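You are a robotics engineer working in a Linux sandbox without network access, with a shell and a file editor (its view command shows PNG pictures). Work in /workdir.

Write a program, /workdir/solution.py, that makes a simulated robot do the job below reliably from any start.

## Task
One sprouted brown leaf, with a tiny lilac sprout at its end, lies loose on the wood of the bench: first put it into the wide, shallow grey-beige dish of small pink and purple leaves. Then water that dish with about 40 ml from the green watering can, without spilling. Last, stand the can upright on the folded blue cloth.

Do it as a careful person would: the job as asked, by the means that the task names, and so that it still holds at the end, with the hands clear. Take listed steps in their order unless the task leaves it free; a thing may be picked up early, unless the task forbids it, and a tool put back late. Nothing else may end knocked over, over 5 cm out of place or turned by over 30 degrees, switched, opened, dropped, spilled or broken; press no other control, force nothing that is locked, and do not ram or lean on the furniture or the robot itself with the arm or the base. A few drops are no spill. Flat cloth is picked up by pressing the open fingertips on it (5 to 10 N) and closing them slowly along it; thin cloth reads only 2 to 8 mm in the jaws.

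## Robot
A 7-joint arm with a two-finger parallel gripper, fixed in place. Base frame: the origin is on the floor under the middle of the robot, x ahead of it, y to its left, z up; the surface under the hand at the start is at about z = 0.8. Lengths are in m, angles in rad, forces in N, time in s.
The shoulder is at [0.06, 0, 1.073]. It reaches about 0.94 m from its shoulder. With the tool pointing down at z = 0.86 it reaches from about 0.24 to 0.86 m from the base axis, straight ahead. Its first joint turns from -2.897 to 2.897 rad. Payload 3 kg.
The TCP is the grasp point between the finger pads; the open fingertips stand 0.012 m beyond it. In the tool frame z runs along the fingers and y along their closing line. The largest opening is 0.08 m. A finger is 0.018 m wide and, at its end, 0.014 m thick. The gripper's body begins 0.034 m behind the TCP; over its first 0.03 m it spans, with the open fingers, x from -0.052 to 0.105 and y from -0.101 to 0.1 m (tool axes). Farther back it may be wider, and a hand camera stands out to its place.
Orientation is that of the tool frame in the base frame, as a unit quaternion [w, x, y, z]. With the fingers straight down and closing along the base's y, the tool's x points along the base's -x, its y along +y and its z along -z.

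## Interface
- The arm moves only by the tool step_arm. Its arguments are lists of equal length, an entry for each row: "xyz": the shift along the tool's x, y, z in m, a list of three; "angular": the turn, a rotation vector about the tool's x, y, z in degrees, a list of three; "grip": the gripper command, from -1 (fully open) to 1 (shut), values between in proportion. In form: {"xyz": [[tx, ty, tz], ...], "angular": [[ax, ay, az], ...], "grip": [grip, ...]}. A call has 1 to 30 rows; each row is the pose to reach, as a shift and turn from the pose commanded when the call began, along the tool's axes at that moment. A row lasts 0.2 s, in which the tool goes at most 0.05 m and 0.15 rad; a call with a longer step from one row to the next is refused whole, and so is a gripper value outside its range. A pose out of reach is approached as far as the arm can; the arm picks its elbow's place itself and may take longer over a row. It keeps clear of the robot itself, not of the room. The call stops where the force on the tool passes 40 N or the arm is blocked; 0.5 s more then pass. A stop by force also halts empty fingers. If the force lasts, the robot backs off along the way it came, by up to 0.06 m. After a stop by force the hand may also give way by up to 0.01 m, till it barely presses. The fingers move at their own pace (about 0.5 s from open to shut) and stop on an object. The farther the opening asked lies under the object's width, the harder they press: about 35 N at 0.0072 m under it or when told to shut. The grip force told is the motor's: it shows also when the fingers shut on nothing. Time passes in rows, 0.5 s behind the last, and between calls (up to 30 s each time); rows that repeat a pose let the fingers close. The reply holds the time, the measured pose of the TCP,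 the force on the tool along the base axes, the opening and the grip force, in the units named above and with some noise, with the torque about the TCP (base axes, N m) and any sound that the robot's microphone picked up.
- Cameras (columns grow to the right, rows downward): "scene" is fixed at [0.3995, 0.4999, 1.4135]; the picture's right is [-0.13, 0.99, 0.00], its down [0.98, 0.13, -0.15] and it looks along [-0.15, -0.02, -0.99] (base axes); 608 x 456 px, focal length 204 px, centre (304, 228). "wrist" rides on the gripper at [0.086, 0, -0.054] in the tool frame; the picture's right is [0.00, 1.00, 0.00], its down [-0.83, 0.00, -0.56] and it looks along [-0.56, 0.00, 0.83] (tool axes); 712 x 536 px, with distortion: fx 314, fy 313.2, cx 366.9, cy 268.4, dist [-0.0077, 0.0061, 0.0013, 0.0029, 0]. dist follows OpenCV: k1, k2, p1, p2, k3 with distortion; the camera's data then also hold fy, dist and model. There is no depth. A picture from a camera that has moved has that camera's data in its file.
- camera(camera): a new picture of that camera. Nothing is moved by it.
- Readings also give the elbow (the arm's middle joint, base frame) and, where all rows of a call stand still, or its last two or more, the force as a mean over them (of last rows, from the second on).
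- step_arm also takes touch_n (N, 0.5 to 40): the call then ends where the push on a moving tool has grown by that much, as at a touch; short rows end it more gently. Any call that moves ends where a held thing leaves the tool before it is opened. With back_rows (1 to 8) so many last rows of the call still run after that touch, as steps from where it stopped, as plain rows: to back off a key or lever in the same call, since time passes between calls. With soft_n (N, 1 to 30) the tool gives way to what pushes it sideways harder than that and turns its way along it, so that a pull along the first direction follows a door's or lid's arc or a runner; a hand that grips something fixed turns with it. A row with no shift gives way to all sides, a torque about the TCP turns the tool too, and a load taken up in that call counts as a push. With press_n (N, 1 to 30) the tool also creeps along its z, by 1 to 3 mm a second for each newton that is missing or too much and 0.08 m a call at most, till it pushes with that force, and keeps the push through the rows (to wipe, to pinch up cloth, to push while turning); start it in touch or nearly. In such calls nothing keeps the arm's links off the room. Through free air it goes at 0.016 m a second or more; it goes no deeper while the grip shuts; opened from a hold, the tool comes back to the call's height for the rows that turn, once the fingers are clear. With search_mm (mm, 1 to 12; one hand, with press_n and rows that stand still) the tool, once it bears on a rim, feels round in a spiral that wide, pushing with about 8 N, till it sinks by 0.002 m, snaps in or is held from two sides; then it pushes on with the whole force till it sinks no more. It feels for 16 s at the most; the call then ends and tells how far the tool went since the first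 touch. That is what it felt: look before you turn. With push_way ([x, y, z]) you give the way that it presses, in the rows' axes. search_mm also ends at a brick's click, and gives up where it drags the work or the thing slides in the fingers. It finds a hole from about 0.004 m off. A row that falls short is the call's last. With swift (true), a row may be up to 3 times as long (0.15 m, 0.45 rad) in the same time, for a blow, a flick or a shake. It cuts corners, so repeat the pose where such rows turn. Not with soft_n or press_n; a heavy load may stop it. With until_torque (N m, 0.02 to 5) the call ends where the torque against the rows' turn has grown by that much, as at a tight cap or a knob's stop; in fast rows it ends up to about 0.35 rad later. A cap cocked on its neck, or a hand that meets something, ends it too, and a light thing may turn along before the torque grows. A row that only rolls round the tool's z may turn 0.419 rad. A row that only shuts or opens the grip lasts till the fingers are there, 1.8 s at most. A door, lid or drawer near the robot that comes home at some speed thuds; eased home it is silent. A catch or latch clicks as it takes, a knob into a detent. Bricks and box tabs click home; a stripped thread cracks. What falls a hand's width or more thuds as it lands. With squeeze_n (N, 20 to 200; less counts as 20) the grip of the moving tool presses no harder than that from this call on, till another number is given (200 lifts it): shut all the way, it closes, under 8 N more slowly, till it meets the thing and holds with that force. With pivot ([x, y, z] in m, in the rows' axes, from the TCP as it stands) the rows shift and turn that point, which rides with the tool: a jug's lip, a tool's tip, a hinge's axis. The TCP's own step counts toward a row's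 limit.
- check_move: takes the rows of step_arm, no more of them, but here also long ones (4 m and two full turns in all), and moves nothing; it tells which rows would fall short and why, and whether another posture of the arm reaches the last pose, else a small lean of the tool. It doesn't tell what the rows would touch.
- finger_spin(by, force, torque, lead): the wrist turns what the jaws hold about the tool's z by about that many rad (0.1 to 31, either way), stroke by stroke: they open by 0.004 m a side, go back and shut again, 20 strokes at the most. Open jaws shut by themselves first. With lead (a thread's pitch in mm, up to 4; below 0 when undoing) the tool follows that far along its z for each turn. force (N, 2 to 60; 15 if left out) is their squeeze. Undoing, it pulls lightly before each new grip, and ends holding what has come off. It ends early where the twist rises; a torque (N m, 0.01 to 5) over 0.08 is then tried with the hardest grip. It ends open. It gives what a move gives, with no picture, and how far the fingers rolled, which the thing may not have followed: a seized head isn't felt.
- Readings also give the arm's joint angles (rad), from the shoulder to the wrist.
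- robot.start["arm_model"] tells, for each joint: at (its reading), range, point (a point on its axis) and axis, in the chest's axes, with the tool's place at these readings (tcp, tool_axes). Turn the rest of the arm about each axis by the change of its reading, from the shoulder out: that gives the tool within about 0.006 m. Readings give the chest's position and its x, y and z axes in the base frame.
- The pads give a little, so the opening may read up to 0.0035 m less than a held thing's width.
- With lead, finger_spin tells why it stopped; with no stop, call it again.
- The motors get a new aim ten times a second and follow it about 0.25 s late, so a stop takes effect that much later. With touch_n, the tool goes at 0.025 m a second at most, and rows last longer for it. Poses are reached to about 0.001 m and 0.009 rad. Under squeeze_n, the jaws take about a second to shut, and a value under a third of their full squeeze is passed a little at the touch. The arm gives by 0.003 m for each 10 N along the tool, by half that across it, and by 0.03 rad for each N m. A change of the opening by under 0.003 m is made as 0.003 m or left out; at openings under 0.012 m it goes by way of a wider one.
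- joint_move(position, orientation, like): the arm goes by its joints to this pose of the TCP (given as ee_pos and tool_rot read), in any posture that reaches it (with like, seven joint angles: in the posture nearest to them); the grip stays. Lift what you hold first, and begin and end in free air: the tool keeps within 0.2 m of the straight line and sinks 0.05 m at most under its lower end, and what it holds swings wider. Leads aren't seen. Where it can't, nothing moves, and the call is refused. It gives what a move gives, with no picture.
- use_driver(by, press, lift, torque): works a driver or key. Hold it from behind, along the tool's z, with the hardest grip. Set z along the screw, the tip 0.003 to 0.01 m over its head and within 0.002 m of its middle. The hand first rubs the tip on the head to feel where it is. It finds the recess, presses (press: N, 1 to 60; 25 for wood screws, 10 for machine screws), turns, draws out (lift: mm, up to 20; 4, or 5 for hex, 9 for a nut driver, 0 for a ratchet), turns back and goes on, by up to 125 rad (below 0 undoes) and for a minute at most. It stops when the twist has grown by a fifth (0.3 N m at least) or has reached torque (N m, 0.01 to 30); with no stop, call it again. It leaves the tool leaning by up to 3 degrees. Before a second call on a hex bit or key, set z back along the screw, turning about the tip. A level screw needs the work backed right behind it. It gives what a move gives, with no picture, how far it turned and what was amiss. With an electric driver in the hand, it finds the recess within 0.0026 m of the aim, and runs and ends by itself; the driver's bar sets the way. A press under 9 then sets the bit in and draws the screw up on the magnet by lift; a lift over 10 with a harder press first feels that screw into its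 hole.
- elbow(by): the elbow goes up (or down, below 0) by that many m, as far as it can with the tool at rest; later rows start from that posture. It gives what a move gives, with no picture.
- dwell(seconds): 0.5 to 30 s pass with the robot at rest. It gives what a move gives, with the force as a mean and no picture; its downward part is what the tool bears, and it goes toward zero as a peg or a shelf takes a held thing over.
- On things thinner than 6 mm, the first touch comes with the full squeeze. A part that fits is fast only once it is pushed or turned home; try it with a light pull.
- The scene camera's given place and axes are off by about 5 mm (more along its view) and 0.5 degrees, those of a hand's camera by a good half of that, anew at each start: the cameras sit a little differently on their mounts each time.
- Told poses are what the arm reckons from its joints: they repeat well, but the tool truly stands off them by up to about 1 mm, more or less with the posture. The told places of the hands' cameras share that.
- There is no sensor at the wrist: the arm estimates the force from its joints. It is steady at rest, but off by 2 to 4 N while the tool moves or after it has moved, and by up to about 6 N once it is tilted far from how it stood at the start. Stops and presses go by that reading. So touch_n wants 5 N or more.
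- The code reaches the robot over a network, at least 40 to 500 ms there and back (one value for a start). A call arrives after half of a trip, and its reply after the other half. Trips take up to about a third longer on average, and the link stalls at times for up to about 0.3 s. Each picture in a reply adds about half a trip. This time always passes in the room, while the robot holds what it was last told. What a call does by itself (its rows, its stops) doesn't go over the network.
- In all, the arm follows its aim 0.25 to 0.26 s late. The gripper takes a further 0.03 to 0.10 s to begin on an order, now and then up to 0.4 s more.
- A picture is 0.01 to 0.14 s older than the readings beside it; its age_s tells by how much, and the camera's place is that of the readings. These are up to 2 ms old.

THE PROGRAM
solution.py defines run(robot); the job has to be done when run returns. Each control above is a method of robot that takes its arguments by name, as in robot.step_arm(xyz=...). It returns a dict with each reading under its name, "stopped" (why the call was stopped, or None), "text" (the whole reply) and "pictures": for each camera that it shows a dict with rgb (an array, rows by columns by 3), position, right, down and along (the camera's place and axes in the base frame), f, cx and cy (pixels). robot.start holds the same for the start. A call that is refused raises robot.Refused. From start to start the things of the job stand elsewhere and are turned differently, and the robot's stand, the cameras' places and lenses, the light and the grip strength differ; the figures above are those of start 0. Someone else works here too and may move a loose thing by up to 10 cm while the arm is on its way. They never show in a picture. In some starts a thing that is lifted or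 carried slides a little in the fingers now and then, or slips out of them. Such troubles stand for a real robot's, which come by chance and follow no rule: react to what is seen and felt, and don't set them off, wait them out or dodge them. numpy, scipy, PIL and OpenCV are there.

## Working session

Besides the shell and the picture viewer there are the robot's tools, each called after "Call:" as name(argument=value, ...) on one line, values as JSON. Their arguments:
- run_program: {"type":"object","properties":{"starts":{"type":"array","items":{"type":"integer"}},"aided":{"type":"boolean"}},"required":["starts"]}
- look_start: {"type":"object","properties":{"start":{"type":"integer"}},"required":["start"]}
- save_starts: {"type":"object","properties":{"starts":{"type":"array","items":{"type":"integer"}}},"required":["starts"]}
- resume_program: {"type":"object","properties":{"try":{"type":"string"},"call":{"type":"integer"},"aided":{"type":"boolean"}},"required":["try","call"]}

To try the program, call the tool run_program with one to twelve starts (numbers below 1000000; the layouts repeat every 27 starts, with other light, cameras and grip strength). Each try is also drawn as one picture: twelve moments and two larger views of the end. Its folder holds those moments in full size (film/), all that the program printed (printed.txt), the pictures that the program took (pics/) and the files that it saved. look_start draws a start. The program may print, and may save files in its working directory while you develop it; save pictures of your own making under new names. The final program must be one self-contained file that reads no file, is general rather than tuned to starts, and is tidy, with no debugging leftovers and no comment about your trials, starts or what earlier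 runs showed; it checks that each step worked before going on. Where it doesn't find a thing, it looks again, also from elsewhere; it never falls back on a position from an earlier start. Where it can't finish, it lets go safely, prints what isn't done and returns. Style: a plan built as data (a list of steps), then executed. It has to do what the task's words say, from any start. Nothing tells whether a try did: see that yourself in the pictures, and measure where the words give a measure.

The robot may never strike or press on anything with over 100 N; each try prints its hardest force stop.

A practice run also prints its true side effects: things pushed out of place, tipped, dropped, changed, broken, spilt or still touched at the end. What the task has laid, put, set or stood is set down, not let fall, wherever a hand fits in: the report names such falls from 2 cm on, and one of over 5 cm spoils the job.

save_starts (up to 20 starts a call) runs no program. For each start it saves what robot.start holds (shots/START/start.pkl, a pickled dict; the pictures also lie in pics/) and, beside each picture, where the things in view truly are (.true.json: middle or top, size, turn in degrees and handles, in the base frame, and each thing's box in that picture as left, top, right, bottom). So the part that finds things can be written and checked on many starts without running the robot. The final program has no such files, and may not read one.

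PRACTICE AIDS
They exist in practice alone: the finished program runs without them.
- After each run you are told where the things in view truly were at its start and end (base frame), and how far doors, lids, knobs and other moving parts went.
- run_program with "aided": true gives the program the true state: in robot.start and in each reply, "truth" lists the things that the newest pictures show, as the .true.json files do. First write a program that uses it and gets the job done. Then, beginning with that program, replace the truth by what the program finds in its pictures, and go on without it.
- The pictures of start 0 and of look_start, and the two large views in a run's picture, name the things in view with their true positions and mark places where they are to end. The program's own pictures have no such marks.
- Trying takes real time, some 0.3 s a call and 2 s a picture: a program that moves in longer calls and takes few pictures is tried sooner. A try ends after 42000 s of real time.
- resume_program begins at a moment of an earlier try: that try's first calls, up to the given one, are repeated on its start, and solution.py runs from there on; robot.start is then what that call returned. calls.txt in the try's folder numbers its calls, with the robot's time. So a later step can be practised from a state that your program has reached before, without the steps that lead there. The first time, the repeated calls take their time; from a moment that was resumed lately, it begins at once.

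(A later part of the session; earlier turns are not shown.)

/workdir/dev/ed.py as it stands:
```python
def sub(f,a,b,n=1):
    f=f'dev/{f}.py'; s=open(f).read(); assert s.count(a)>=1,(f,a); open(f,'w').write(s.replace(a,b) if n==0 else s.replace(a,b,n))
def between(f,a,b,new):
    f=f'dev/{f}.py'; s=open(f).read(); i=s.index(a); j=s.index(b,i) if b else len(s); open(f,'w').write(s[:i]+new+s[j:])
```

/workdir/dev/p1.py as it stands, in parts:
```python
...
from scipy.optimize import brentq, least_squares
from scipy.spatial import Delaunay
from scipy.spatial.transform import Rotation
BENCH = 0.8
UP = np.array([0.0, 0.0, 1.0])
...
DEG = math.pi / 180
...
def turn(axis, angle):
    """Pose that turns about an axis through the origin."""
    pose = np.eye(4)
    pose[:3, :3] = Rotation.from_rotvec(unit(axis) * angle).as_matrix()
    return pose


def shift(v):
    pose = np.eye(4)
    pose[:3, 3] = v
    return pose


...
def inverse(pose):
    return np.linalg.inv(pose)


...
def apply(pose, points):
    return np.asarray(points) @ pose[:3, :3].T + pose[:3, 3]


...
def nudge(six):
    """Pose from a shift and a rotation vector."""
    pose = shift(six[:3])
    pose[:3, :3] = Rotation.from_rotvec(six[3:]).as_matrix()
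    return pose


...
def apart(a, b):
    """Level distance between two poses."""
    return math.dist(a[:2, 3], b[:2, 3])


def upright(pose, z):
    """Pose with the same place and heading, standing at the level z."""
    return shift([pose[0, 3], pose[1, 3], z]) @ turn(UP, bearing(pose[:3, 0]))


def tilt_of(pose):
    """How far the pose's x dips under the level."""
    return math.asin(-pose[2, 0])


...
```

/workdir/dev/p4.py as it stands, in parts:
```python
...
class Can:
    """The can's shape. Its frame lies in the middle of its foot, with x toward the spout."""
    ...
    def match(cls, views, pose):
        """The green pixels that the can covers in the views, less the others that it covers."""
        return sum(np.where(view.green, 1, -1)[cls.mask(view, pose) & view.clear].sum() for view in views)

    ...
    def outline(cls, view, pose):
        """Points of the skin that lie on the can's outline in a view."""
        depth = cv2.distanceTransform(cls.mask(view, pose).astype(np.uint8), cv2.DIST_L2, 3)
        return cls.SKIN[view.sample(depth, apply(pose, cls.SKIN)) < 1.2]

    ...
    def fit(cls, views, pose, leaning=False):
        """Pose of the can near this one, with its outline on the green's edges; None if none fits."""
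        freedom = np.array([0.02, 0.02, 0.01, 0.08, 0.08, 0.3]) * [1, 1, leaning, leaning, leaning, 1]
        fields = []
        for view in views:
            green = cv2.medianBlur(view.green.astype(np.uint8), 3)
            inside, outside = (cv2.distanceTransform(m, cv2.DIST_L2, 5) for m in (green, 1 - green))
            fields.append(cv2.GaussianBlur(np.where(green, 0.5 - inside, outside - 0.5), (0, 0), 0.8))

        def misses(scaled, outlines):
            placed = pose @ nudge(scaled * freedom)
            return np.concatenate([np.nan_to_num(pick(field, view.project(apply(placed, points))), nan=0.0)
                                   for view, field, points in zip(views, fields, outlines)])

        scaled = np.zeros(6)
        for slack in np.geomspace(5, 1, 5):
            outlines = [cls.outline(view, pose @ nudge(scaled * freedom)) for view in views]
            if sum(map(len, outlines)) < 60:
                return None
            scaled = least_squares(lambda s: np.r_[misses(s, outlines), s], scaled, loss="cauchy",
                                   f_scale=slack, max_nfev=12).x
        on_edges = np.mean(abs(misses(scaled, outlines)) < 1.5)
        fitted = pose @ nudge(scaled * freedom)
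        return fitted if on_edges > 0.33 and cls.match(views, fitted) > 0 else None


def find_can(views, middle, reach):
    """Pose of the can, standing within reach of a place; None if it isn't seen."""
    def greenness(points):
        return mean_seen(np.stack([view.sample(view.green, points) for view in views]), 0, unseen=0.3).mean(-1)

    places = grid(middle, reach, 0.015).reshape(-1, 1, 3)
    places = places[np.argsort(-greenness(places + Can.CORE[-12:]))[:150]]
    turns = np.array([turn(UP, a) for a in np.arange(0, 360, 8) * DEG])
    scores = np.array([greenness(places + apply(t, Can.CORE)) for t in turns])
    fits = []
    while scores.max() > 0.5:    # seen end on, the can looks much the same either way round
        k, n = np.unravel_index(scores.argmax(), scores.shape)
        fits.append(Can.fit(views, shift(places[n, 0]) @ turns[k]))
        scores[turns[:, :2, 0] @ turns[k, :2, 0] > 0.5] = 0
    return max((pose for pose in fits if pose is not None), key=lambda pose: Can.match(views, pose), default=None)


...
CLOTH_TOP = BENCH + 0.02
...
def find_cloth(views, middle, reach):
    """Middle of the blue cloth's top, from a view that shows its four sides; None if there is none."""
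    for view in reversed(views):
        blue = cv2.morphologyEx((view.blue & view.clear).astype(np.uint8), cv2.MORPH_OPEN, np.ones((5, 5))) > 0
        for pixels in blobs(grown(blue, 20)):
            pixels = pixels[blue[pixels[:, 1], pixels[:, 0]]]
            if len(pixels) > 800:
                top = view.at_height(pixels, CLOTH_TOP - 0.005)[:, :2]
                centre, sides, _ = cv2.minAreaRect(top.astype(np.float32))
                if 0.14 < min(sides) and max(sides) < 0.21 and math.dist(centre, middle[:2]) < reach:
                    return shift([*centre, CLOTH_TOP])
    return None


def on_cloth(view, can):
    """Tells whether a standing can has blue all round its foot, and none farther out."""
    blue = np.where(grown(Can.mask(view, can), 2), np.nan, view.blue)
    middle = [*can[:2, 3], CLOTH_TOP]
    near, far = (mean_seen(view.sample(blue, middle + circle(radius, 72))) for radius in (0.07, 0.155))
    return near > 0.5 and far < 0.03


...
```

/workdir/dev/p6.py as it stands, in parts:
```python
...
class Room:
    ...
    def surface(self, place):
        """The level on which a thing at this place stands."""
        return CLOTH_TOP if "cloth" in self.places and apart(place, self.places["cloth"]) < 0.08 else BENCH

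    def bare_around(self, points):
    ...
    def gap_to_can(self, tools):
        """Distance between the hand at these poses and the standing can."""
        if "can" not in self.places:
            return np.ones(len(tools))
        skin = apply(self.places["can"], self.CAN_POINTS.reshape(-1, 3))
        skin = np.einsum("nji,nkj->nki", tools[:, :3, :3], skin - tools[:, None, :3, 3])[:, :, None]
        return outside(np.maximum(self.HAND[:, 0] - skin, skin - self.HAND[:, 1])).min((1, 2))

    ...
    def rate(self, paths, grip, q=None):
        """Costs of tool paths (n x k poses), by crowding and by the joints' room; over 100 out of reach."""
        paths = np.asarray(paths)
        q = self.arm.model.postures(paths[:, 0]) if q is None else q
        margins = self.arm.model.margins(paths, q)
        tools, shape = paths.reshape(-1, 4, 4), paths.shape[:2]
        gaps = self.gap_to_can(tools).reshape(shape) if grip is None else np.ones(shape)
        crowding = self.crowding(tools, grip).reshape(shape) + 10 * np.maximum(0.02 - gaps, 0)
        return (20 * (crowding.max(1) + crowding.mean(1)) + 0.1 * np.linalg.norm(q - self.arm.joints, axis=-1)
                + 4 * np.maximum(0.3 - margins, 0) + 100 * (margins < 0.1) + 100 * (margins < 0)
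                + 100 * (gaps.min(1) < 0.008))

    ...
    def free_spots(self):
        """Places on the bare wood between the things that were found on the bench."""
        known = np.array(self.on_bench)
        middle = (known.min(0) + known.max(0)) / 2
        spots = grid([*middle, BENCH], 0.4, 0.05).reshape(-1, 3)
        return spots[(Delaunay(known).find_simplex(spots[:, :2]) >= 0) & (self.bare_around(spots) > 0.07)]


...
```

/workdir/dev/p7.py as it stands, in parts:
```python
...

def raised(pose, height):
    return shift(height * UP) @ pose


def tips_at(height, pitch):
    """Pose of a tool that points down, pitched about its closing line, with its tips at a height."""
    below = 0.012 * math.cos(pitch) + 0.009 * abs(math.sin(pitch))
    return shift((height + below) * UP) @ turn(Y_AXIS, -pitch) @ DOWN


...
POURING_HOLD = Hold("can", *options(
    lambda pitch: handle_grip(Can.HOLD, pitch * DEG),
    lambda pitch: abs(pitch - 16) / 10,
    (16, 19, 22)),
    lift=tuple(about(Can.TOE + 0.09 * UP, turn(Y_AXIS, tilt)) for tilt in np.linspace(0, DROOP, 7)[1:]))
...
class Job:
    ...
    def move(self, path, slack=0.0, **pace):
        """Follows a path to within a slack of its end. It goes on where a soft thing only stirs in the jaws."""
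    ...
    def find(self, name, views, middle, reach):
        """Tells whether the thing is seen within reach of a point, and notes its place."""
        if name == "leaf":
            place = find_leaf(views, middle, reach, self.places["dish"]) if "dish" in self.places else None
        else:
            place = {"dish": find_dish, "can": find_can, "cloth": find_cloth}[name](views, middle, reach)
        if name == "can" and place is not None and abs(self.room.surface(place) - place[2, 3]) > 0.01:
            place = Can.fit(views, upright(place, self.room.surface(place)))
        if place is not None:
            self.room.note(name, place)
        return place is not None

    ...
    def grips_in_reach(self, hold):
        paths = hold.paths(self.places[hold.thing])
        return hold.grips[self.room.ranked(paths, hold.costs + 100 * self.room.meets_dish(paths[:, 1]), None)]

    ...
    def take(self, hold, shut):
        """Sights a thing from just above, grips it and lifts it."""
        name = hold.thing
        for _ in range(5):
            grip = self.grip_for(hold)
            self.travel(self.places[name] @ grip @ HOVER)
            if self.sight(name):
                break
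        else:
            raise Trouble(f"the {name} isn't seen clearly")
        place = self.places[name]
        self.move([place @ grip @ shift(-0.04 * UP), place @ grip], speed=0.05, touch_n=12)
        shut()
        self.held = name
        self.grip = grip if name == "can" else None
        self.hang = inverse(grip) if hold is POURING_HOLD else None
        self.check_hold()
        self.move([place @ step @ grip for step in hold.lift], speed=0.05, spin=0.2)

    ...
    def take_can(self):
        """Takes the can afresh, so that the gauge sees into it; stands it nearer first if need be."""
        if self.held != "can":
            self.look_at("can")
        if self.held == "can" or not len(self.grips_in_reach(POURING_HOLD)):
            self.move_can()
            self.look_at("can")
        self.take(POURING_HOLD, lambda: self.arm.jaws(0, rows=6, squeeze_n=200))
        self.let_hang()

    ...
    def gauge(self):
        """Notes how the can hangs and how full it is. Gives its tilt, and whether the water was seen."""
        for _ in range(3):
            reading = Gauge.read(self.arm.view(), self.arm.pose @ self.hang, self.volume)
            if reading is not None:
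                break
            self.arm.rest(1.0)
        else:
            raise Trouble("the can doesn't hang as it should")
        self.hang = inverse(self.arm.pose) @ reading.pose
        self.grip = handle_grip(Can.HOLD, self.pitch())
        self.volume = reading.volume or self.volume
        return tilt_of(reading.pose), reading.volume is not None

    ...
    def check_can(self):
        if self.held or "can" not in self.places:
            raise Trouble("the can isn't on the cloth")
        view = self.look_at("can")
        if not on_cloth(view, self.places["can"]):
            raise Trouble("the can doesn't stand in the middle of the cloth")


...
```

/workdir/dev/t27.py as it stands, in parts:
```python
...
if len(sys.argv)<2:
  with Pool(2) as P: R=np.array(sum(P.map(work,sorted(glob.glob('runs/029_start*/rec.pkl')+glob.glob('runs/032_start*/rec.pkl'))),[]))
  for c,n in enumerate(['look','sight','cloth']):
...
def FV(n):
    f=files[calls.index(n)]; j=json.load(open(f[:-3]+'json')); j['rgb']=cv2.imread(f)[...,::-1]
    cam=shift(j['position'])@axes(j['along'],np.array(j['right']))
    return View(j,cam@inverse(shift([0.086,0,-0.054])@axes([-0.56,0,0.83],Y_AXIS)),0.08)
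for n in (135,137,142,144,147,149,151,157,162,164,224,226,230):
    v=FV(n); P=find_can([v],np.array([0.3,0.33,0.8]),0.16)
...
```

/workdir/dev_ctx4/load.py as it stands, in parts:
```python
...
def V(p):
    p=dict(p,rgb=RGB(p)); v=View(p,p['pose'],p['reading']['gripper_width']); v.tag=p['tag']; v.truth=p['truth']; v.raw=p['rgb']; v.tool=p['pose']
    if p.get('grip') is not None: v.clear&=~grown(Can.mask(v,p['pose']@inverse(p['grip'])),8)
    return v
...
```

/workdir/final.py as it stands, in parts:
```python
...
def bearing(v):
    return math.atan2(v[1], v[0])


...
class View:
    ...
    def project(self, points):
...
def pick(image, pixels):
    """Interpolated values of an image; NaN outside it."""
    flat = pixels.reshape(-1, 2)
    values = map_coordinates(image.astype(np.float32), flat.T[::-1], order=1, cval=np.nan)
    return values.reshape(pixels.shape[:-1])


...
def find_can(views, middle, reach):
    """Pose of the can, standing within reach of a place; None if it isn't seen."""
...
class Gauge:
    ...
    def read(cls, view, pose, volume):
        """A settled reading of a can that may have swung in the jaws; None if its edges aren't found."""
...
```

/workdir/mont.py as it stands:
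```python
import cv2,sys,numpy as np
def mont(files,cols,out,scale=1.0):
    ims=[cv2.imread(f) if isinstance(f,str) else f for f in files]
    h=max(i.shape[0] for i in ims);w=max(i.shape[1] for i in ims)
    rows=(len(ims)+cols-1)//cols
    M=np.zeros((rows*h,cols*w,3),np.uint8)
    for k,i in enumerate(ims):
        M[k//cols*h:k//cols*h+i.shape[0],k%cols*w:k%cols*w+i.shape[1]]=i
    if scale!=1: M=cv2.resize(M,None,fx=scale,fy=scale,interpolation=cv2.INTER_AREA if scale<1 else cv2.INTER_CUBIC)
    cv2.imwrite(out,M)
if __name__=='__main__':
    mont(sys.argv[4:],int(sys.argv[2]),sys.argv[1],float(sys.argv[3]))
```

```bash
cd /workdir; ls runs/036_start24316; cat runs/036_start24316/printed.txt; cat dev/show.py dev/pics.py dev/load.py dev/sum.py; python dev/t27.py x
```

```text
calls.txt
film
film.png
pics
printed.txt
solution.py
Poured 41 ml.
Trouble: the can isn't in the fingers.
Trouble: the can doesn't stand in the middle of the cloth.
Trouble: the can isn't in the fingers.
Trouble: the can doesn't stand in the middle of the cloth.
Trouble: the can isn't seen clearly.
Trouble: the can doesn't stand in the middle of the cloth.
Trouble: the can isn't seen clearly.
Trouble: the can doesn't stand in the middle of the cloth.
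Trouble: the can isn't in the fingers.
Trouble: the can isn't where it was.
Trouble: no can is to be seen.
Trouble: the can isn't on the cloth.
Trouble: no can is to be seen.
Trouble: the can isn't on the cloth.
Trouble: no can is to be seen.
Trouble: the can isn't on the cloth.
Not done: stand the can on the cloth.
exec(open('dev/load.py').read())
d=pickle.load(open(f'runs/{sys.argv[1]}/rec.pkl','rb'))
if len(sys.argv)==2: print([(p['n'],p['reading']['clock'],p['tag']) for p in d['pics'] if p['rgb'] is not None]); sys.exit()
ims=[]
for t in sys.argv[4:]:
    t,_,k=t.partition('+'); n=min(d['pics'],key=lambda p:abs(p['reading']['clock']-float(t)))['n']+int(k or 0); p=d['pics'][n]
    im=RGB(p)[...,::-1].copy(); cv2.putText(im,'%d %.1f %s'%(n,p['reading']['clock'],p['tag']),(5,20),0,0.6,(0,255,255),2); ims.append(im)
mont(ims,int(sys.argv[2]),'v/a.png',float(sys.argv[3]))
"""python dev/pics.py RUN_startS cols scale call... : wrist pictures of a final-build run"""
import cv2,sys,glob
sys.path.insert(0,'.')
from mont import mont
d='runs/'+sys.argv[1]
calls=[int(l.split()[0]) for l in open(d+'/calls.txt') if 'camera' in l]; files=sorted(glob.glob(d+'/pics/*_wrist.png'))[1:]
print(len(calls),len(files)); ims=[]
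for n in map(int,sys.argv[4:]):
    im=cv2.imread(files[calls.index(n)]); cv2.putText(im,str(n),(5,30),0,1,(0,255,255),2); ims.append(im)
mont(ims,int(sys.argv[2]),'v/a.png',float(sys.argv[3]))
import glob,sys,time
for f in sorted(glob.glob('dev/p[0-9].py')): exec(compile(open(f).read(),f,'exec'))
exec(open('dev/dbg.py').read())
sys.path.insert(0,'.')
from mont import mont
def RGB(p): return p['rgb'] if p['rgb'].ndim==3 else cv2.imdecode(p['rgb'],1)
def V(p):
    p=dict(p,rgb=RGB(p)); v=View(p,p['pose'],p['reading']['gripper_width']); v.tag=p['tag']; v.truth=p['truth']; v.raw=p['rgb']; v.tool=p['pose']
    if p.get('grip') is not None: v.clear&=~grown(Can.mask(v,p['pose']@inverse(p['grip'])),8)
    return v
DS=[0,1,2,3,4,5,6,7,8,9,11,12]
def ds(s,run='007'): return pickle.load(open(f'runs/{run}_start{s}/rec.pkl','rb'))
def u8(x,lo,hi): return cv2.cvtColor(np.clip((np.nan_to_num(x)-lo)/(hi-lo)*255,0,255).astype('u1'),cv2.COLOR_GRAY2BGR)
"""compact per-run summary from log.txt"""
import sys,glob,re,numpy as np
for f in sorted(glob.glob(f'runs/{sys.argv[1]}_start*/log.txt')):
    L=open(f).read().split('\n'); G=[l for l in L if 'gauge tilt' in l]
    V=[float(re.search(r'V ([\d.]+)',l)[1]) for l in G if 'UNSEEN' not in l]; P=[float(re.search(r'pitch (-?[\d.]+)',l)[1]) for l in G]
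    c=lambda k:sum(k in l for l in L); num=lambda k,r:[re.search(r,l)[1] for l in L if k in l and re.search(r,l)]
    cost=max(map(float,num('travel',r'cost ([\d.]+)')),default=0)
    print(f.split('_start')[1].split('/')[0],'V %.0f'%(V[0] if V else 0),'pitch %.0f..%.0f'%(min(P,default=0),max(P,default=0)),'unseen',c('UNSEEN'),'surv',sum('travel' in l for l in L[:next((k for k,l in enumerate(L) if 'look_into' in l),0)]),'park',c('> park_can'),'dishlooks',c('> look_into'),'notfound',c('False False'),'sightF',c('sight leaf False'),c('sight can False'),'pinch',num('pinch',r'pinch [\d.]+ ([\d.]+)'),'chg',num('changed',r'changed ([\d.]{1,4})'),'cost',cost,'!!',c('!!'))
135 upright hold [205.9 302.7 977. ] free [229.  285.5 989.2] [-10.5   9.1] [ 14.  128.4  -4.1]
137 upright hold [205.4 302.  977. ] free [230.  284.4 987.8] [-10.7  10.2] [ 15.  161.7  -5.7]
142 upright hold [204.3 303.7 977. ] free [227.5 289.2 977.8] [-7.6  6.5] [ 10.  110.9 -12.2]
144 upright hold [204.9 302.9 977. ] free [229.6 284.5 987.7] [-10.5  10.2] [ 14.8 158.2  -5.6]
147 None
149 upright hold [207.2 289.6 977. ] free [217.1 289.2 971.2] [-4.8  1.1] [  4.9 100.  -14.2]
151 upright hold [208.4 288.6 977. ] free [217.1 288.9 974.8] [-4.5  0.6] [  4.5  95.3 -10.2]
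157 None
162 upright hold [216.1 302.  977. ] free [239.3 298.3 988.9] [-13.8   5.1] [ 14.8 121.2  -8.6]
164 None
224 upright hold [205.5 304.7 977. ] free [232.5 299.9 990.7] [-12.7   5.1] [ 13.8 122.2  -5.7]
226 upright hold [208.4 295.7 977. ] free [251.1 300.6 995.8] [-20.7   4.7] [ 21.8 120.   -7.9]
230 None
```

View /workdir/runs/036_start24316/film.png

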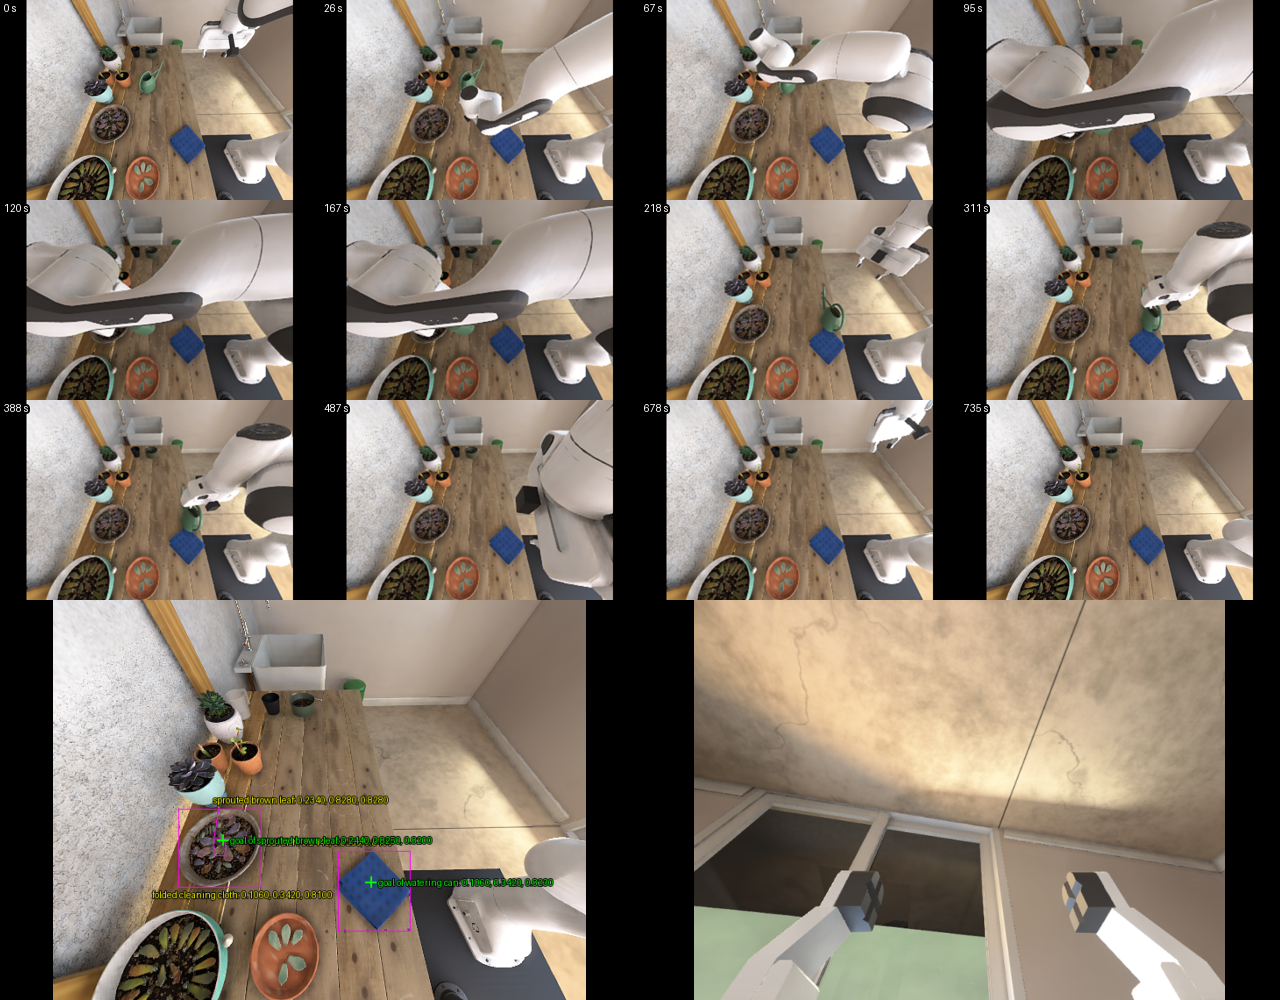

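```bash
cd /workdir && sed -n 110,175p runs/036_start24316/calls.txt | cut -c1-150; python dev/pics.py 036_start24316 3 0.6 135 137 147 149 157 162
```

```text
110 155.9 s dwell
111 156.2 s camera
112 157.7 s dwell
113 157.9 s camera
114 159.5 s dwell
115 159.7 s camera
116 161.3 s step_arm
117 162.8 s dwell
118 162.9 s camera
119 164.7 s dwell
120 164.9 s camera
121 166.8 s dwell
122 167.0 s camera
123 168.8 s dwell
124 169.0 s camera
125 169.6 s camera
126 172.2 s step_arm
127 176.5 s step_arm
128 176.7 s camera
129 177.2 s camera
130 180.2 s step_arm
131 182.1 s step_arm
132 184.5 s step_arm
133 190.5 s step_arm
134 192.1 s elbow
135 192.3 s camera
136 194.2 s step_arm
137 194.4 s camera
138 198.6 s step_arm
139 198.8 s camera
140 205.7 s step_arm
141 207.2 s elbow
142 207.4 s camera
143 211.9 s step_arm
144 212.1 s camera
145 216.4 s step_arm
146 218.3 s elbow
147 218.5 s camera
148 222.9 s step_arm
149 223.1 s camera
150 225.1 s step_arm
151 225.3 s camera
152 229.6 s step_arm
153 233.7 s step_arm
154 235.6 s step_arm
155 238.0 s step_arm
156 244.0 s step_arm
157 244.2 s camera
158 248.4 s step_arm
159 248.6 s camera
160 255.8 s step_arm
161 257.7 s elbow
162 257.9 s camera
163 262.3 s step_arm
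164 262.5 s camera
165 266.8 s step_arm
166 267.0 s camera
167 271.5 s step_arm
168 271.7 s camera
169 276.0 s step_arm
170 276.2 s camera
171 281.9 s step_arm
172 286.6 s step_arm
173 288.5 s elbow
174 288.7 s camera
175 294.9 s step_arm
152 152
```

View /workdir/v/a.png

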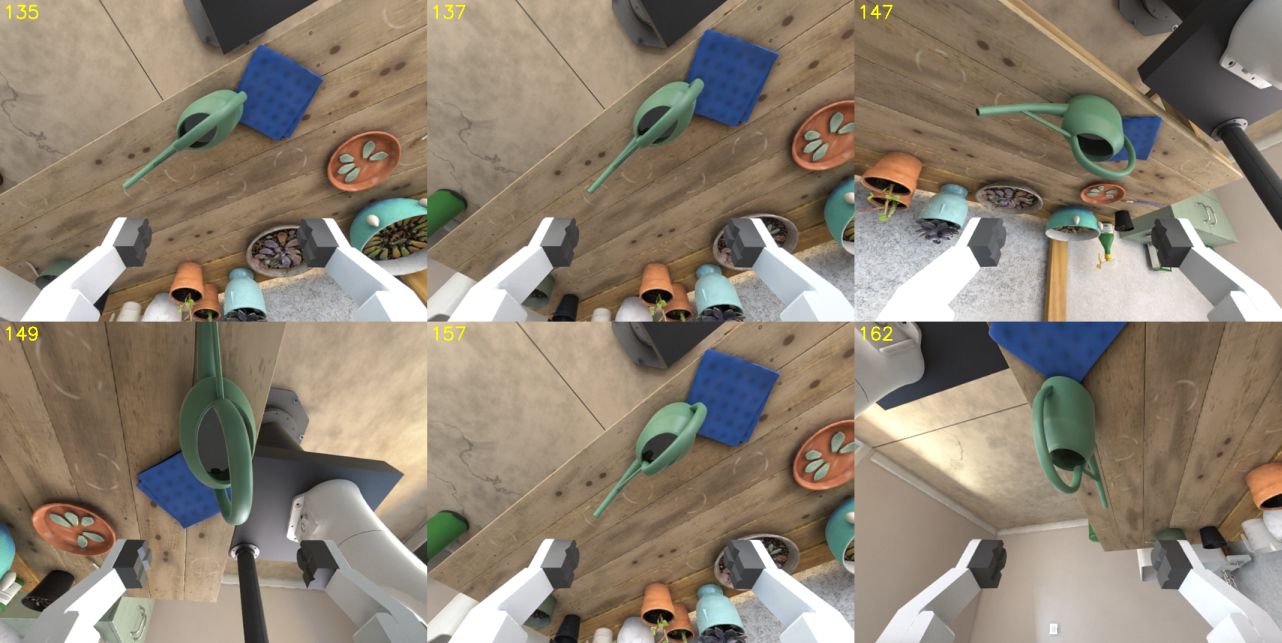

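```bash
cd /workdir && cat > /tmp/e.py <<'EOF'
exec(open('dev/ed.py').read())
sub('p1','from scipy.spatial import Delaunay','from scipy.spatial import ConvexHull')
sub('p1','''def tilt_of(pose):''','''def raised(pose, height):
    return shift(height * UP) @ pose


def leans(pose):
    return pose[2, 2] < math.cos(5 * DEG)


def tilt_of(pose):''')
sub('p7','''def raised(pose, height):
    return shift(height * UP) @ pose


''','') if 'def raised' in open('dev/p7.py').read() else None
for f in ('p6',):
    s=open(f'dev/{f}.py').read()
    if 'def raised' in s: sub(f,'''def raised(pose, height):
    return shift(height * UP) @ pose


''','')
sub('p4','''        return fitted if on_edges > 0.33 and cls.match(views, fitted) > 0 else None
''','''        return fitted if on_edges > 0.33 and cls.match(views, fitted) > 0 else None

    @classmethod
    def fit_leaning(cls, views, pose):
        """The same for a can that has come to lean on something; None if it doesn't lean."""
        pose = cls.fit(views, pose, leaning=True)
        if pose is None or not leans(pose):
            return None
        sunk = BENCH - apply(pose, cls.SKIN)[:, 2].min()
        return cls.fit(views, raised(pose, max(sunk, 0)))
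''')
sub('p4','''        fits.append(Can.fit(views, shift(places[n, 0]) @ turns[k]))
''','''        fits += [fit(views, shift(places[n, 0]) @ turns[k]) for fit in (Can.fit, Can.fit_leaning)]
''')
EOF
python /tmp/e.py; grep -n "def raised" dev/p*.py; grep -n "class Room\|class Job\|def find_cloth\|class Water" dev/p*.py; cat dev/t21.py; python dev/t27.py x
```

```text
dev/p1.py:118:def raised(pose, height):
dev/p4.py:155:def find_cloth(views, middle, reach):
dev/p5.py:4:class Water:
dev/p6.py:4:class Room:
dev/p7.py:65:class Job:
exec(open('dev/load.py').read())
np.set_printoptions(precision=2,suppress=True)
from multiprocessing import Pool
def work(f):
    out=[]; rng=np.random.default_rng(1)
    d=pickle.load(open(f,'rb'))
    for p in d['pics']:
        if p['rgb'] is None or p.get('grip') is not None: continue
        tag=p['tag']
        if not ('can' in tag and (tag.endswith('look_at') or tag.endswith('sight'))): continue
        pl=p['places'].get('can')
        if pl is None: continue
        if 'start120' in f and p['n'] in (12,13): pl=pl@turn(UP,math.pi)
        v=V(p); ref=Can.fit([v],pl); t=time.time()
        P=find_can([v],pl[:3,3]+heading(rng.uniform(0,7))*0.08,0.16); t=time.time()-t
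        g=gap(ref,P) if P is not None and ref is not None else (9,9)
        m=Can.mask(v,P)&v.clear if P is not None else v.clear
        out.append((g[0]>0.002 or g[1]>0.02,t,v.green[m].mean(),'%s %d %s %.4f %.1f'%(f.split('/')[1],p['n'],tag[-28:],g[0],g[1]/DEG)))
    return out
with Pool(2) as P:
    R=sum(P.map(work,sorted(glob.glob('runs/029_start*/rec.pkl')+glob.glob('runs/027_start*/rec.pkl'))),[])
print(len(R),'time',np.percentile([r[1] for r in R],[50,100]),'green',np.percentile([r[2] for r in R],[0,5,50]))
for r in R:
    if r[0]: print(r[3])
135 upright hold [229.6 283.2 993.1] free [230.6 284.  987.1] [-10.6  10.1] [ 14.8 104.  -20.7]
137 upright hold [230.2 283.3 993.1] free [230.2 284.2 988.1] [-10.8  10.2] [ 15.1 103.5 -20. ]
142 upright hold [214.7 297.9 986.1] free [236.3 283.8 987. ] [-12.1   9.4] [ 15.5 121.9 -14.6]
144 upright hold [228.7 285.3 992.8] free [229.6 284.5 987.6] [-10.6  10.2] [ 14.8 105.  -19.3]
147 upright hold [232.4 281.9 992.5] free [228.8 285.4 987.1] [-11.3  10. ] [ 15.3 106.4 -20.6]
149 upright hold [220.2 278.8 987.1] free [244.6 284.2 992.7] [-17.1   9.4] [ 19.9 110.9 -17.4]
151 upright hold [ 251.7  283.1 1000.8] free [252.1 285.9 990.8] [-21.5   9.4] [ 24.2 124.2 -35.7]
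157 upright hold [232.4 297.7 995.8] free [232.2 298.9 991.1] [-12.4   5.9] [ 13.9 103.3 -19.9]
162 upright hold [224.3 305.4 992.9] free [238.4 298.5 989.2] [-13.5   4.8] [ 14.5 105.3 -19.8]
164 upright hold [211.8 304.3 988.5] free [231.9 299.  991. ] [-12.2   5.8] [ 13.6 145.2 -12.9]
224 upright hold [233.5 299.9 995.9] free [232.6 300.  990.9] [-12.8   5.1] [ 13.9 104.5 -20.4]
226 upright hold [208.4 295.7 977. ] free [251.1 300.6 995.8] [-20.7   4.7] [ 21.8 120.   -7.9]
230 upright hold [233.  297.9 995.9] free [232.7 299.2 990.2] [-12.6   5.8] [ 14.1 103.3 -21.2]
```

```bash
cd /workdir && cat > /tmp/e.py <<'EOF'
exec(open('dev/ed.py').read())
sub('p4','''        pose = cls.fit(views, pose, leaning=True)
        if pose is None or not leans(pose):
            return None
''','''        for _ in range(3):
            pose = cls.fit(views, pose, leaning=True)
            if pose is None or not leans(pose):
                return None
''')
sub('p4','''"""Middle of the blue cloth's top, from''','''"""Pose of the blue cloth's top, from''')
sub('p4','centre, sides, _ = cv2','centre, sides, angle = cv2')
sub('p4','return shift([*centre, CLOTH_TOP])','return shift([*centre, CLOTH_TOP]) @ turn(UP, angle * DEG)')
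sub('p6','''        return CLOTH_TOP if "cloth" in self.places and apart(place, self.places["cloth"]) < 0.08 else BENCH
''','''        cloth = self.places.get("cloth")
        return CLOTH_TOP if cloth is not None and abs(inverse(cloth) @ place)[:2, 3].max() < 0.088 else BENCH

    def overhang(self, points):
        """How far the points lie outside the part of the bench that the things found on it stake out."""
        sides = ConvexHull(self.on_bench).equations
        return np.maximum((points[..., :2] @ sides[:, :2].T + sides[:, 2]).max(-1), 0)
''')
sub('p6','''        gaps = self.gap_to_can(tools).reshape(shape) if grip is None else np.ones(shape)
        crowding = self.crowding(tools, grip).reshape(shape) + 10 * np.maximum(0.02 - gaps, 0)
        return (20 * (crowding.max(1) + crowding.mean(1)) + 0.1 * np.linalg.norm(q - self.arm.joints, axis=-1)
                + 4''','''        if grip is None:
            gaps, overhang = self.gap_to_can(tools).reshape(shape), 0
        else:
            gaps, overhang = np.ones(shape), self.overhang((paths @ inverse(grip))[..., :3, 3]).mean(1)
        crowding = self.crowding(tools, grip).reshape(shape) + 10 * np.maximum(0.02 - gaps, 0)
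        return (20 * (crowding.max(1) + crowding.mean(1)) + 8 * overhang
                + 0.1 * np.linalg.norm(q - self.arm.joints, axis=-1)
                + 4''')
sub('p6','''"""Costs of tool paths (n x k poses), by crowding and by the joints' room; over 100 out of reach."""''',
 '''"""Costs of tool paths (n x k poses), by crowding, a can off the bench and the joints; over 100: no way."""''')
sub('p6','''        known = np.array(self.on_bench)
        middle = (known.min(0) + known.max(0)) / 2
''','''        middle = (np.min(self.on_bench, 0) + np.max(self.on_bench, 0)) / 2
''')
sub('p6','(Delaunay(known).find_simplex(spots[:, :2]) >= 0)','(self.overhang(spots) == 0)')
sub('p7','''        if name == "can" and place is not None and abs(self.room.surface(place) - place[2, 3]) > 0.01:
''','''        standing = name == "can" and place is not None and not leans(place)
        if standing and abs(self.room.surface(place) - place[2, 3]) > 0.001:
''')
sub('p7','''        self.move([place @ step @ grip for step in hold.lift], speed=0.05, spin=0.2)''',
'''        self.move([upright(place, place[2, 3]) @ step @ grip for step in hold.lift], speed=0.05, spin=0.2)''')
sub('p7','''stands it nearer first if need be."""''','''first stands it well if it isn't."""''')
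sub('p7','''        if self.held == "can" or not len(self.grips_in_reach(POURING_HOLD)):''','''        if self.held == "can" or leans(self.places["can"]) or not len(self.grips_in_reach(POURING_HOLD)):''')
sub('p7','''        if not on_cloth(view, self.places["can"]):''','''        if leans(self.places["can"]) or not on_cloth(view, self.places["can"]):''')
EOF
python /tmp/e.py; python dev/t27.py x | cut -c1-50; time python dev/t21.py
```

```text
135 upright hold [230.  282.9 993.3] free [230.6 2
137 upright hold [230.5 283.1 993.3] free [230.  2
142 upright hold [204.3 303.7 977. ] free [227.5 2
144 upright hold [229.8 283.2 993. ] free [229.9 2
147 upright hold [232.6 281.7 992.4] free [228.3 2
149 upright hold [224.  277.6 989.1] free [248.8 2
151 upright hold [ 259.2  286.2 1000.8] free [253.
157 upright hold [232.3 297.8 995.9] free [232.1 2
162 upright hold [225.  304.4 993.3] free [237.4 2
164 upright hold [231.3 296.5 995.5] free [231.8 2
224 upright hold [233.8 300.  996.2] free [232.7 3
226 upright hold [208.4 295.7 977. ] free [251.1 3
230 upright hold [233.1 297.9 995.9] free [232.4 2
84 time [0.52 1.09] green [0.07 0.74 0.81]
027_start13 7 take_can/take/sight 0.0081 6.7
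029_start109 6 take_can/move_can/take/sight 9.0000 515.7
029_start113 8 take_can/take/sight 0.0140 10.8
029_start115 9 take_can/take/sight 0.0151 8.7
real	0m27.157s
user	0m52.396s
sys	0m0.340s
```

```bash
cd /workdir && diff <(cat dev_ctx6/p[0-9].py) <(cat dev/p[0-9].py) | grep '^[<>]' | cut -c1-170; cmp solution.py final.py && echo same
cat > dev/t28.py <<'EOF'
import sys; sys.argv=['x','x']
src=open('dev/t27.py').read(); exec(src[:src.index('for n in (135')])
_f=Can.fit.__func__
def f(cls,views,pose,leaning=False):
    r=_f(cls,views,pose,leaning)
    print('  fit',leaning,None if r is None else (apply(r,Can.HOLD)*1000,r[2,:2]/DEG,round(bearing(r[:3,0])/DEG),Can.match(views,r))); return r
Can.fit=classmethod(f)
for n in (142,162):
    print(n); find_can([FV(n)],np.array([0.3,0.33,0.8]),0.16)
EOF
python dev/t28.py
```

```text
< from scipy.spatial import Delaunay
> from scipy.spatial import ConvexHull
> def raised(pose, height):
>     return shift(height * UP) @ pose
> 
> 
> def leans(pose):
>     return pose[2, 2] < math.cos(5 * DEG)
> 
> 
<     def fit(cls, views, pose):
<         """Pose of a standing can near this one, with its outline on the green's edges; None if none fits."""
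<         freedom = np.array([0.02, 0.02, 0.0002, 0.0003, 0.0003, 0.3])
>     def fit(cls, views, pose, leaning=False):
>         """Pose of the can near this one, with its outline on the green's edges; None if none fits."""
>         freedom = np.array([0.02, 0.02, 0.01, 0.08, 0.08, 0.3]) * [1, 1, leaning, leaning, leaning, 1]
<         fitted = upright(pose @ nudge(scaled * freedom), pose[2, 3])
>         fitted = pose @ nudge(scaled * freedom)
>     @classmethod
>     def fit_leaning(cls, views, pose):
>         """The same for a can that has come to lean on something; None if it doesn't lean."""
>         for _ in range(3):
>             pose = cls.fit(views, pose, leaning=True)
>             if pose is None or not leans(pose):
>                 return None
>         sunk = BENCH - apply(pose, cls.SKIN)[:, 2].min()
>         return cls.fit(views, raised(pose, max(sunk, 0)))
> 
<         fits.append(Can.fit(views, shift(places[n, 0]) @ turns[k]))
>         fits += [fit(views, shift(places[n, 0]) @ turns[k]) for fit in (Can.fit, Can.fit_leaning)]
<     """Middle of the blue cloth's top, from a view that shows its four sides; None if there is none."""
>     """Pose of the blue cloth's top, from a view that shows its four sides; None if there is none."""
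<                 centre, sides, _ = cv2.minAreaRect(top.astype(np.float32))
>                 centre, sides, angle = cv2.minAreaRect(top.astype(np.float32))
<                     return shift([*centre, CLOTH_TOP])
>                     return shift([*centre, CLOTH_TOP]) @ turn(UP, angle * DEG)
<         return CLOTH_TOP if "cloth" in self.places and apart(place, self.places["cloth"]) < 0.08 else BENCH
>         cloth = self.places.get("cloth")
>         return CLOTH_TOP if cloth is not None and abs(inverse(cloth) @ place)[:2, 3].max() < 0.088 else BENCH
> 
>     def overhang(self, points):
>         """How far the points lie outside the part of the bench that the things found on it stake out."""
>         sides = ConvexHull(self.on_bench).equations
>         return np.maximum((points[..., :2] @ sides[:, :2].T + sides[:, 2]).max(-1), 0)
<         """Costs of tool paths (n x k poses), by crowding and by the joints' room; over 100 out of reach."""
>         """Costs of tool paths (n x k poses), by crowding, a can off the bench and the joints; over 100: no way."""
<         gaps = self.gap_to_can(tools).reshape(shape) if grip is None else np.ones(shape)
>         if grip is None:
>             gaps, overhang = self.gap_to_can(tools).reshape(shape), 0
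>         else:
>             gaps, overhang = np.ones(shape), self.overhang((paths @ inverse(grip))[..., :3, 3]).mean(1)
<         return (20 * (crowding.max(1) + crowding.mean(1)) + 0.1 * np.linalg.norm(q - self.arm.joints, axis=-1)
>         return (20 * (crowding.max(1) + crowding.mean(1)) + 8 * overhang
>                 + 0.1 * np.linalg.norm(q - self.arm.joints, axis=-1)
<         known = np.array(self.on_bench)
<         middle = (known.min(0) + known.max(0)) / 2
>         middle = (np.min(self.on_bench, 0) + np.max(self.on_bench, 0)) / 2
<         return spots[(Delaunay(known).find_simplex(spots[:, :2]) >= 0) & (self.bare_around(spots) > 0.07)]
>         return spots[(self.overhang(spots) == 0) & (self.bare_around(spots) > 0.07)]
< def raised(pose, height):
<     return shift(height * UP) @ pose
< 
< 
<         if name == "can" and place is not None and abs(self.room.surface(place) - place[2, 3]) > 0.01:
>         standing = name == "can" and place is not None and not leans(place)
>         if standing and abs(self.room.surface(place) - place[2, 3]) > 0.001:
<         self.move([place @ step @ grip for step in hold.lift], speed=0.05, spin=0.2)
>         self.move([upright(place, place[2, 3]) @ step @ grip for step in hold.lift], speed=0.05, spin=0.2)
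<         """Takes the can afresh, so that the gauge sees into it; stands it nearer first if need be."""
>         """Takes the can afresh, so that the gauge sees into it; first stands it well if it isn't."""
<         if self.held == "can" or not len(self.grips_in_reach(POURING_HOLD)):
>         if self.held == "can" or leans(self.places["can"]) or not len(self.grips_in_reach(POURING_HOLD)):
<         if not on_cloth(view, self.places["can"]):
>         if leans(self.places["can"]) or not on_cloth(view, self.places["can"]):
same
142
  fit False (array([204.3, 303.7, 977. ]), array([0., 0.]), 9, np.int64(11442))
  fit True (array([223.1, 299. , 965.4]), array([-4.7,  1.9]), 9, np.int64(11503))
  fit True (array([224.1, 298.5, 958.5]), array([-4.3,  2. ]), 9, np.int64(11506))
  fit False (array([230.1, 327.9, 977. ]), array([0., 0.]), -38, np.int64(7990))
  fit True None
  fit False None
  fit True None
  fit False None
  fit True None
  fit False None
  fit True None
162
  fit False (array([216.1, 302. , 977. ]), array([0., 0.]), 12, np.int64(11486))
  fit True (array([229.7, 302.8, 980. ]), array([-9.2,  1.6]), 11, np.int64(12704))
  fit True (array([229. , 303.2, 980.4]), array([-9.1,  1.6]), 11, np.int64(12673))
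  fit True (array([229.4, 303.8, 982.1]), array([-9.6,  1.3]), 11, np.int64(12744))
  fit False (array([225. , 304.4, 993.3]), array([-9.6,  1.3]), 11, np.int64(13161))
  fit False None
  fit True None
  fit False None
  fit True None
  fit False None
  fit True None
  fit False None
  fit True None
```

```bash
cd /workdir && cat > /tmp/e.py <<'EOF'
exec(open('dev/ed.py').read())
between('p4','''    @classmethod
    def fit(cls''','def find_can','''    @classmethod
    def base(cls, pose):
        """The height of the foot's lowest point."""
        return pose[2, 3] - math.hypot(*(pose[2, :2] * cls.BODY[0, 1:]))

    @classmethod
    def fit(cls, views, pose, rocking=0.0):
        """Pose of the can near this one, on the same level, with its outline on the green's edges; or None."""
        fields = []
        for view in views:
            green = cv2.medianBlur(view.green.astype(np.uint8), 3)
            inside, outside = (cv2.distanceTransform(m, cv2.DIST_L2, 5) for m in (green, 1 - green))
            fields.append(cv2.GaussianBlur(np.where(green, 0.5 - inside, outside - 0.5), (0, 0), 0.8))

        def placed(change):
            moved = pose @ nudge(change * [0.02, 0.02, 0, rocking, rocking, 0.3])
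            return raised(moved, cls.base(pose) - cls.base(moved))

        def misses(change, outlines):
            return np.concatenate([np.nan_to_num(pick(field, view.project(apply(placed(change), points))), nan=0.0)
                                   for view, field, points in zip(views, fields, outlines)])

        change = np.zeros(6)
        for slack in np.geomspace(5, 1, 5):
            outlines = [cls.outline(view, placed(change)) for view in views]
            if sum(map(len, outlines)) < 60:
                return None
            change = least_squares(lambda c: np.r_[misses(c, outlines), c], change, loss="cauchy",
                                   f_scale=slack, max_nfev=12).x
        on_edges = np.mean(abs(misses(change, outlines)) < 1.5)
        return placed(change) if on_edges > 0.33 and cls.match(views, placed(change)) > 0 else None

    @classmethod
    def fit_leaning(cls, views, pose):
        """The same for a can on the bench that has come to lean on something; None if it doesn't lean."""
        pose = upright(pose, BENCH)
        for _ in range(3):
            pose = cls.fit(views, pose, rocking=0.08)
            if pose is None or not leans(pose):
                return None
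        return pose


''')
EOF
python /tmp/e.py
cat > dev/t28.py <<'EOF'
import sys; sys.argv=['x','x']
src=open('dev/t27.py').read(); exec(src[:src.index('for n in (135')])
for n in (135,137,142,144,147,157,162,164,224,230):
    v=FV(n); P=find_can([v],np.array([0.3,0.33,0.8]),0.16); U=P is not None and Can.fit([v],upright(P,BENCH))
    print(n,P is not None and (apply(P,Can.HOLD)*1000,P[2,:2]/DEG,round(bearing(P[:3,0])/DEG),Can.match([v],P),U is not None and Can.match([v],U)))
def work(f):
    out=[]; surv=[]
    for p in pickle.load(open(f,'rb'))['pics']:
        tag=p['tag']
        if p['rgb'] is None or p.get('grip') is not None: continue
        if tag.endswith('search') and 'can' not in p['places']:
            surv.append(V(p)); vs,mid,reach=surv,np.array([0.06,0,0.8]),1.05
        elif 'can' in tag and tag.endswith('look_at'): vs,mid,reach=[V(p)],p['places']['can'][:3,3],0.16
        else: continue
        t=time.time(); P=find_can(vs,mid,reach); t=time.time()-t
        if P is None: out.append((tag[-7:],0,0,t,f,p['n'])); continue
        R=Can.fit(vs,upright(P,BENCH),0.08)
        out.append((tag[-7:]+'C'*('check' in tag),1+leans(P),0 if R is None else math.acos(R[2,2])/DEG,t,f,p['n']))
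    return out
with Pool(2) as Q: R=sum(Q.map(work,sorted(glob.glob('runs/029_start*/rec.pkl')+glob.glob('runs/032_start*/rec.pkl'))),[])
for k in sorted({r[0] for r in R}):
    r=[x for x in R if x[0]==k]; print(k,len(r),'none/upright/leaning',np.bincount([x[1] for x in r],minlength=3),'rock',np.percentile([x[2] for x in r],[50,90,100]),'time',max(x[3] for x in r))
print([(x[4][5:17],x[5]) for x in R if x[1]==2])
EOF
time python dev/t28.py
```

```text
135 (array([227.6, 282.2, 992.2]), array([-9.5, 10.2]), 12, np.int64(6600), np.int64(5224))
137 (array([229.4, 282.2, 992.9]), array([-10.2,  10.6]), 12, np.int64(6581), np.int64(4224))
142 (array([228.3, 287.9, 993.3]), array([-10.3,   8.5]), 11, np.int64(14025), np.int64(11458))
144 (array([228.7, 282.7, 992.6]), array([-9.9, 10.4]), 12, np.int64(6495), False)
147 (array([229.8, 279.3, 992.5]), array([-9.9, 11. ]), 12, np.int64(10843), False)
157 (array([233.3, 296.6, 996.4]), array([-12.8,   6.6]), 12, np.int64(7361), False)
162 (array([229.4, 302.5, 996.5]), array([-12.7,   3.4]), 11, np.int64(13267), np.int64(11505))
164 (array([232.5, 296. , 996.2]), array([-12.7,   6.5]), 12, np.int64(9720), False)
224 (array([234.3, 300.6, 996.8]), array([-13.1,   4.8]), 12, np.int64(5252), np.int64(4534))
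230 (array([232.5, 296.4, 995.9]), array([-12.4,   6.5]), 12, np.int64(7417), np.int64(5048))
look_at 42 none/upright/leaning [ 0 42  0] rock [0.6 1.5 1.6] time 0.9771714210510254
look_atC 24 none/upright/leaning [ 0 24  0] rock [2.5 3.1 3.4] time 0.7414391040802002
search 29 none/upright/leaning [ 2 26  1] rock [ 0.8  1.9 17.8] time 1.8568787574768066
[('029_start108', 8)]
real	0m38.797s
user	1m6.619s
sys	0m0.671s
```

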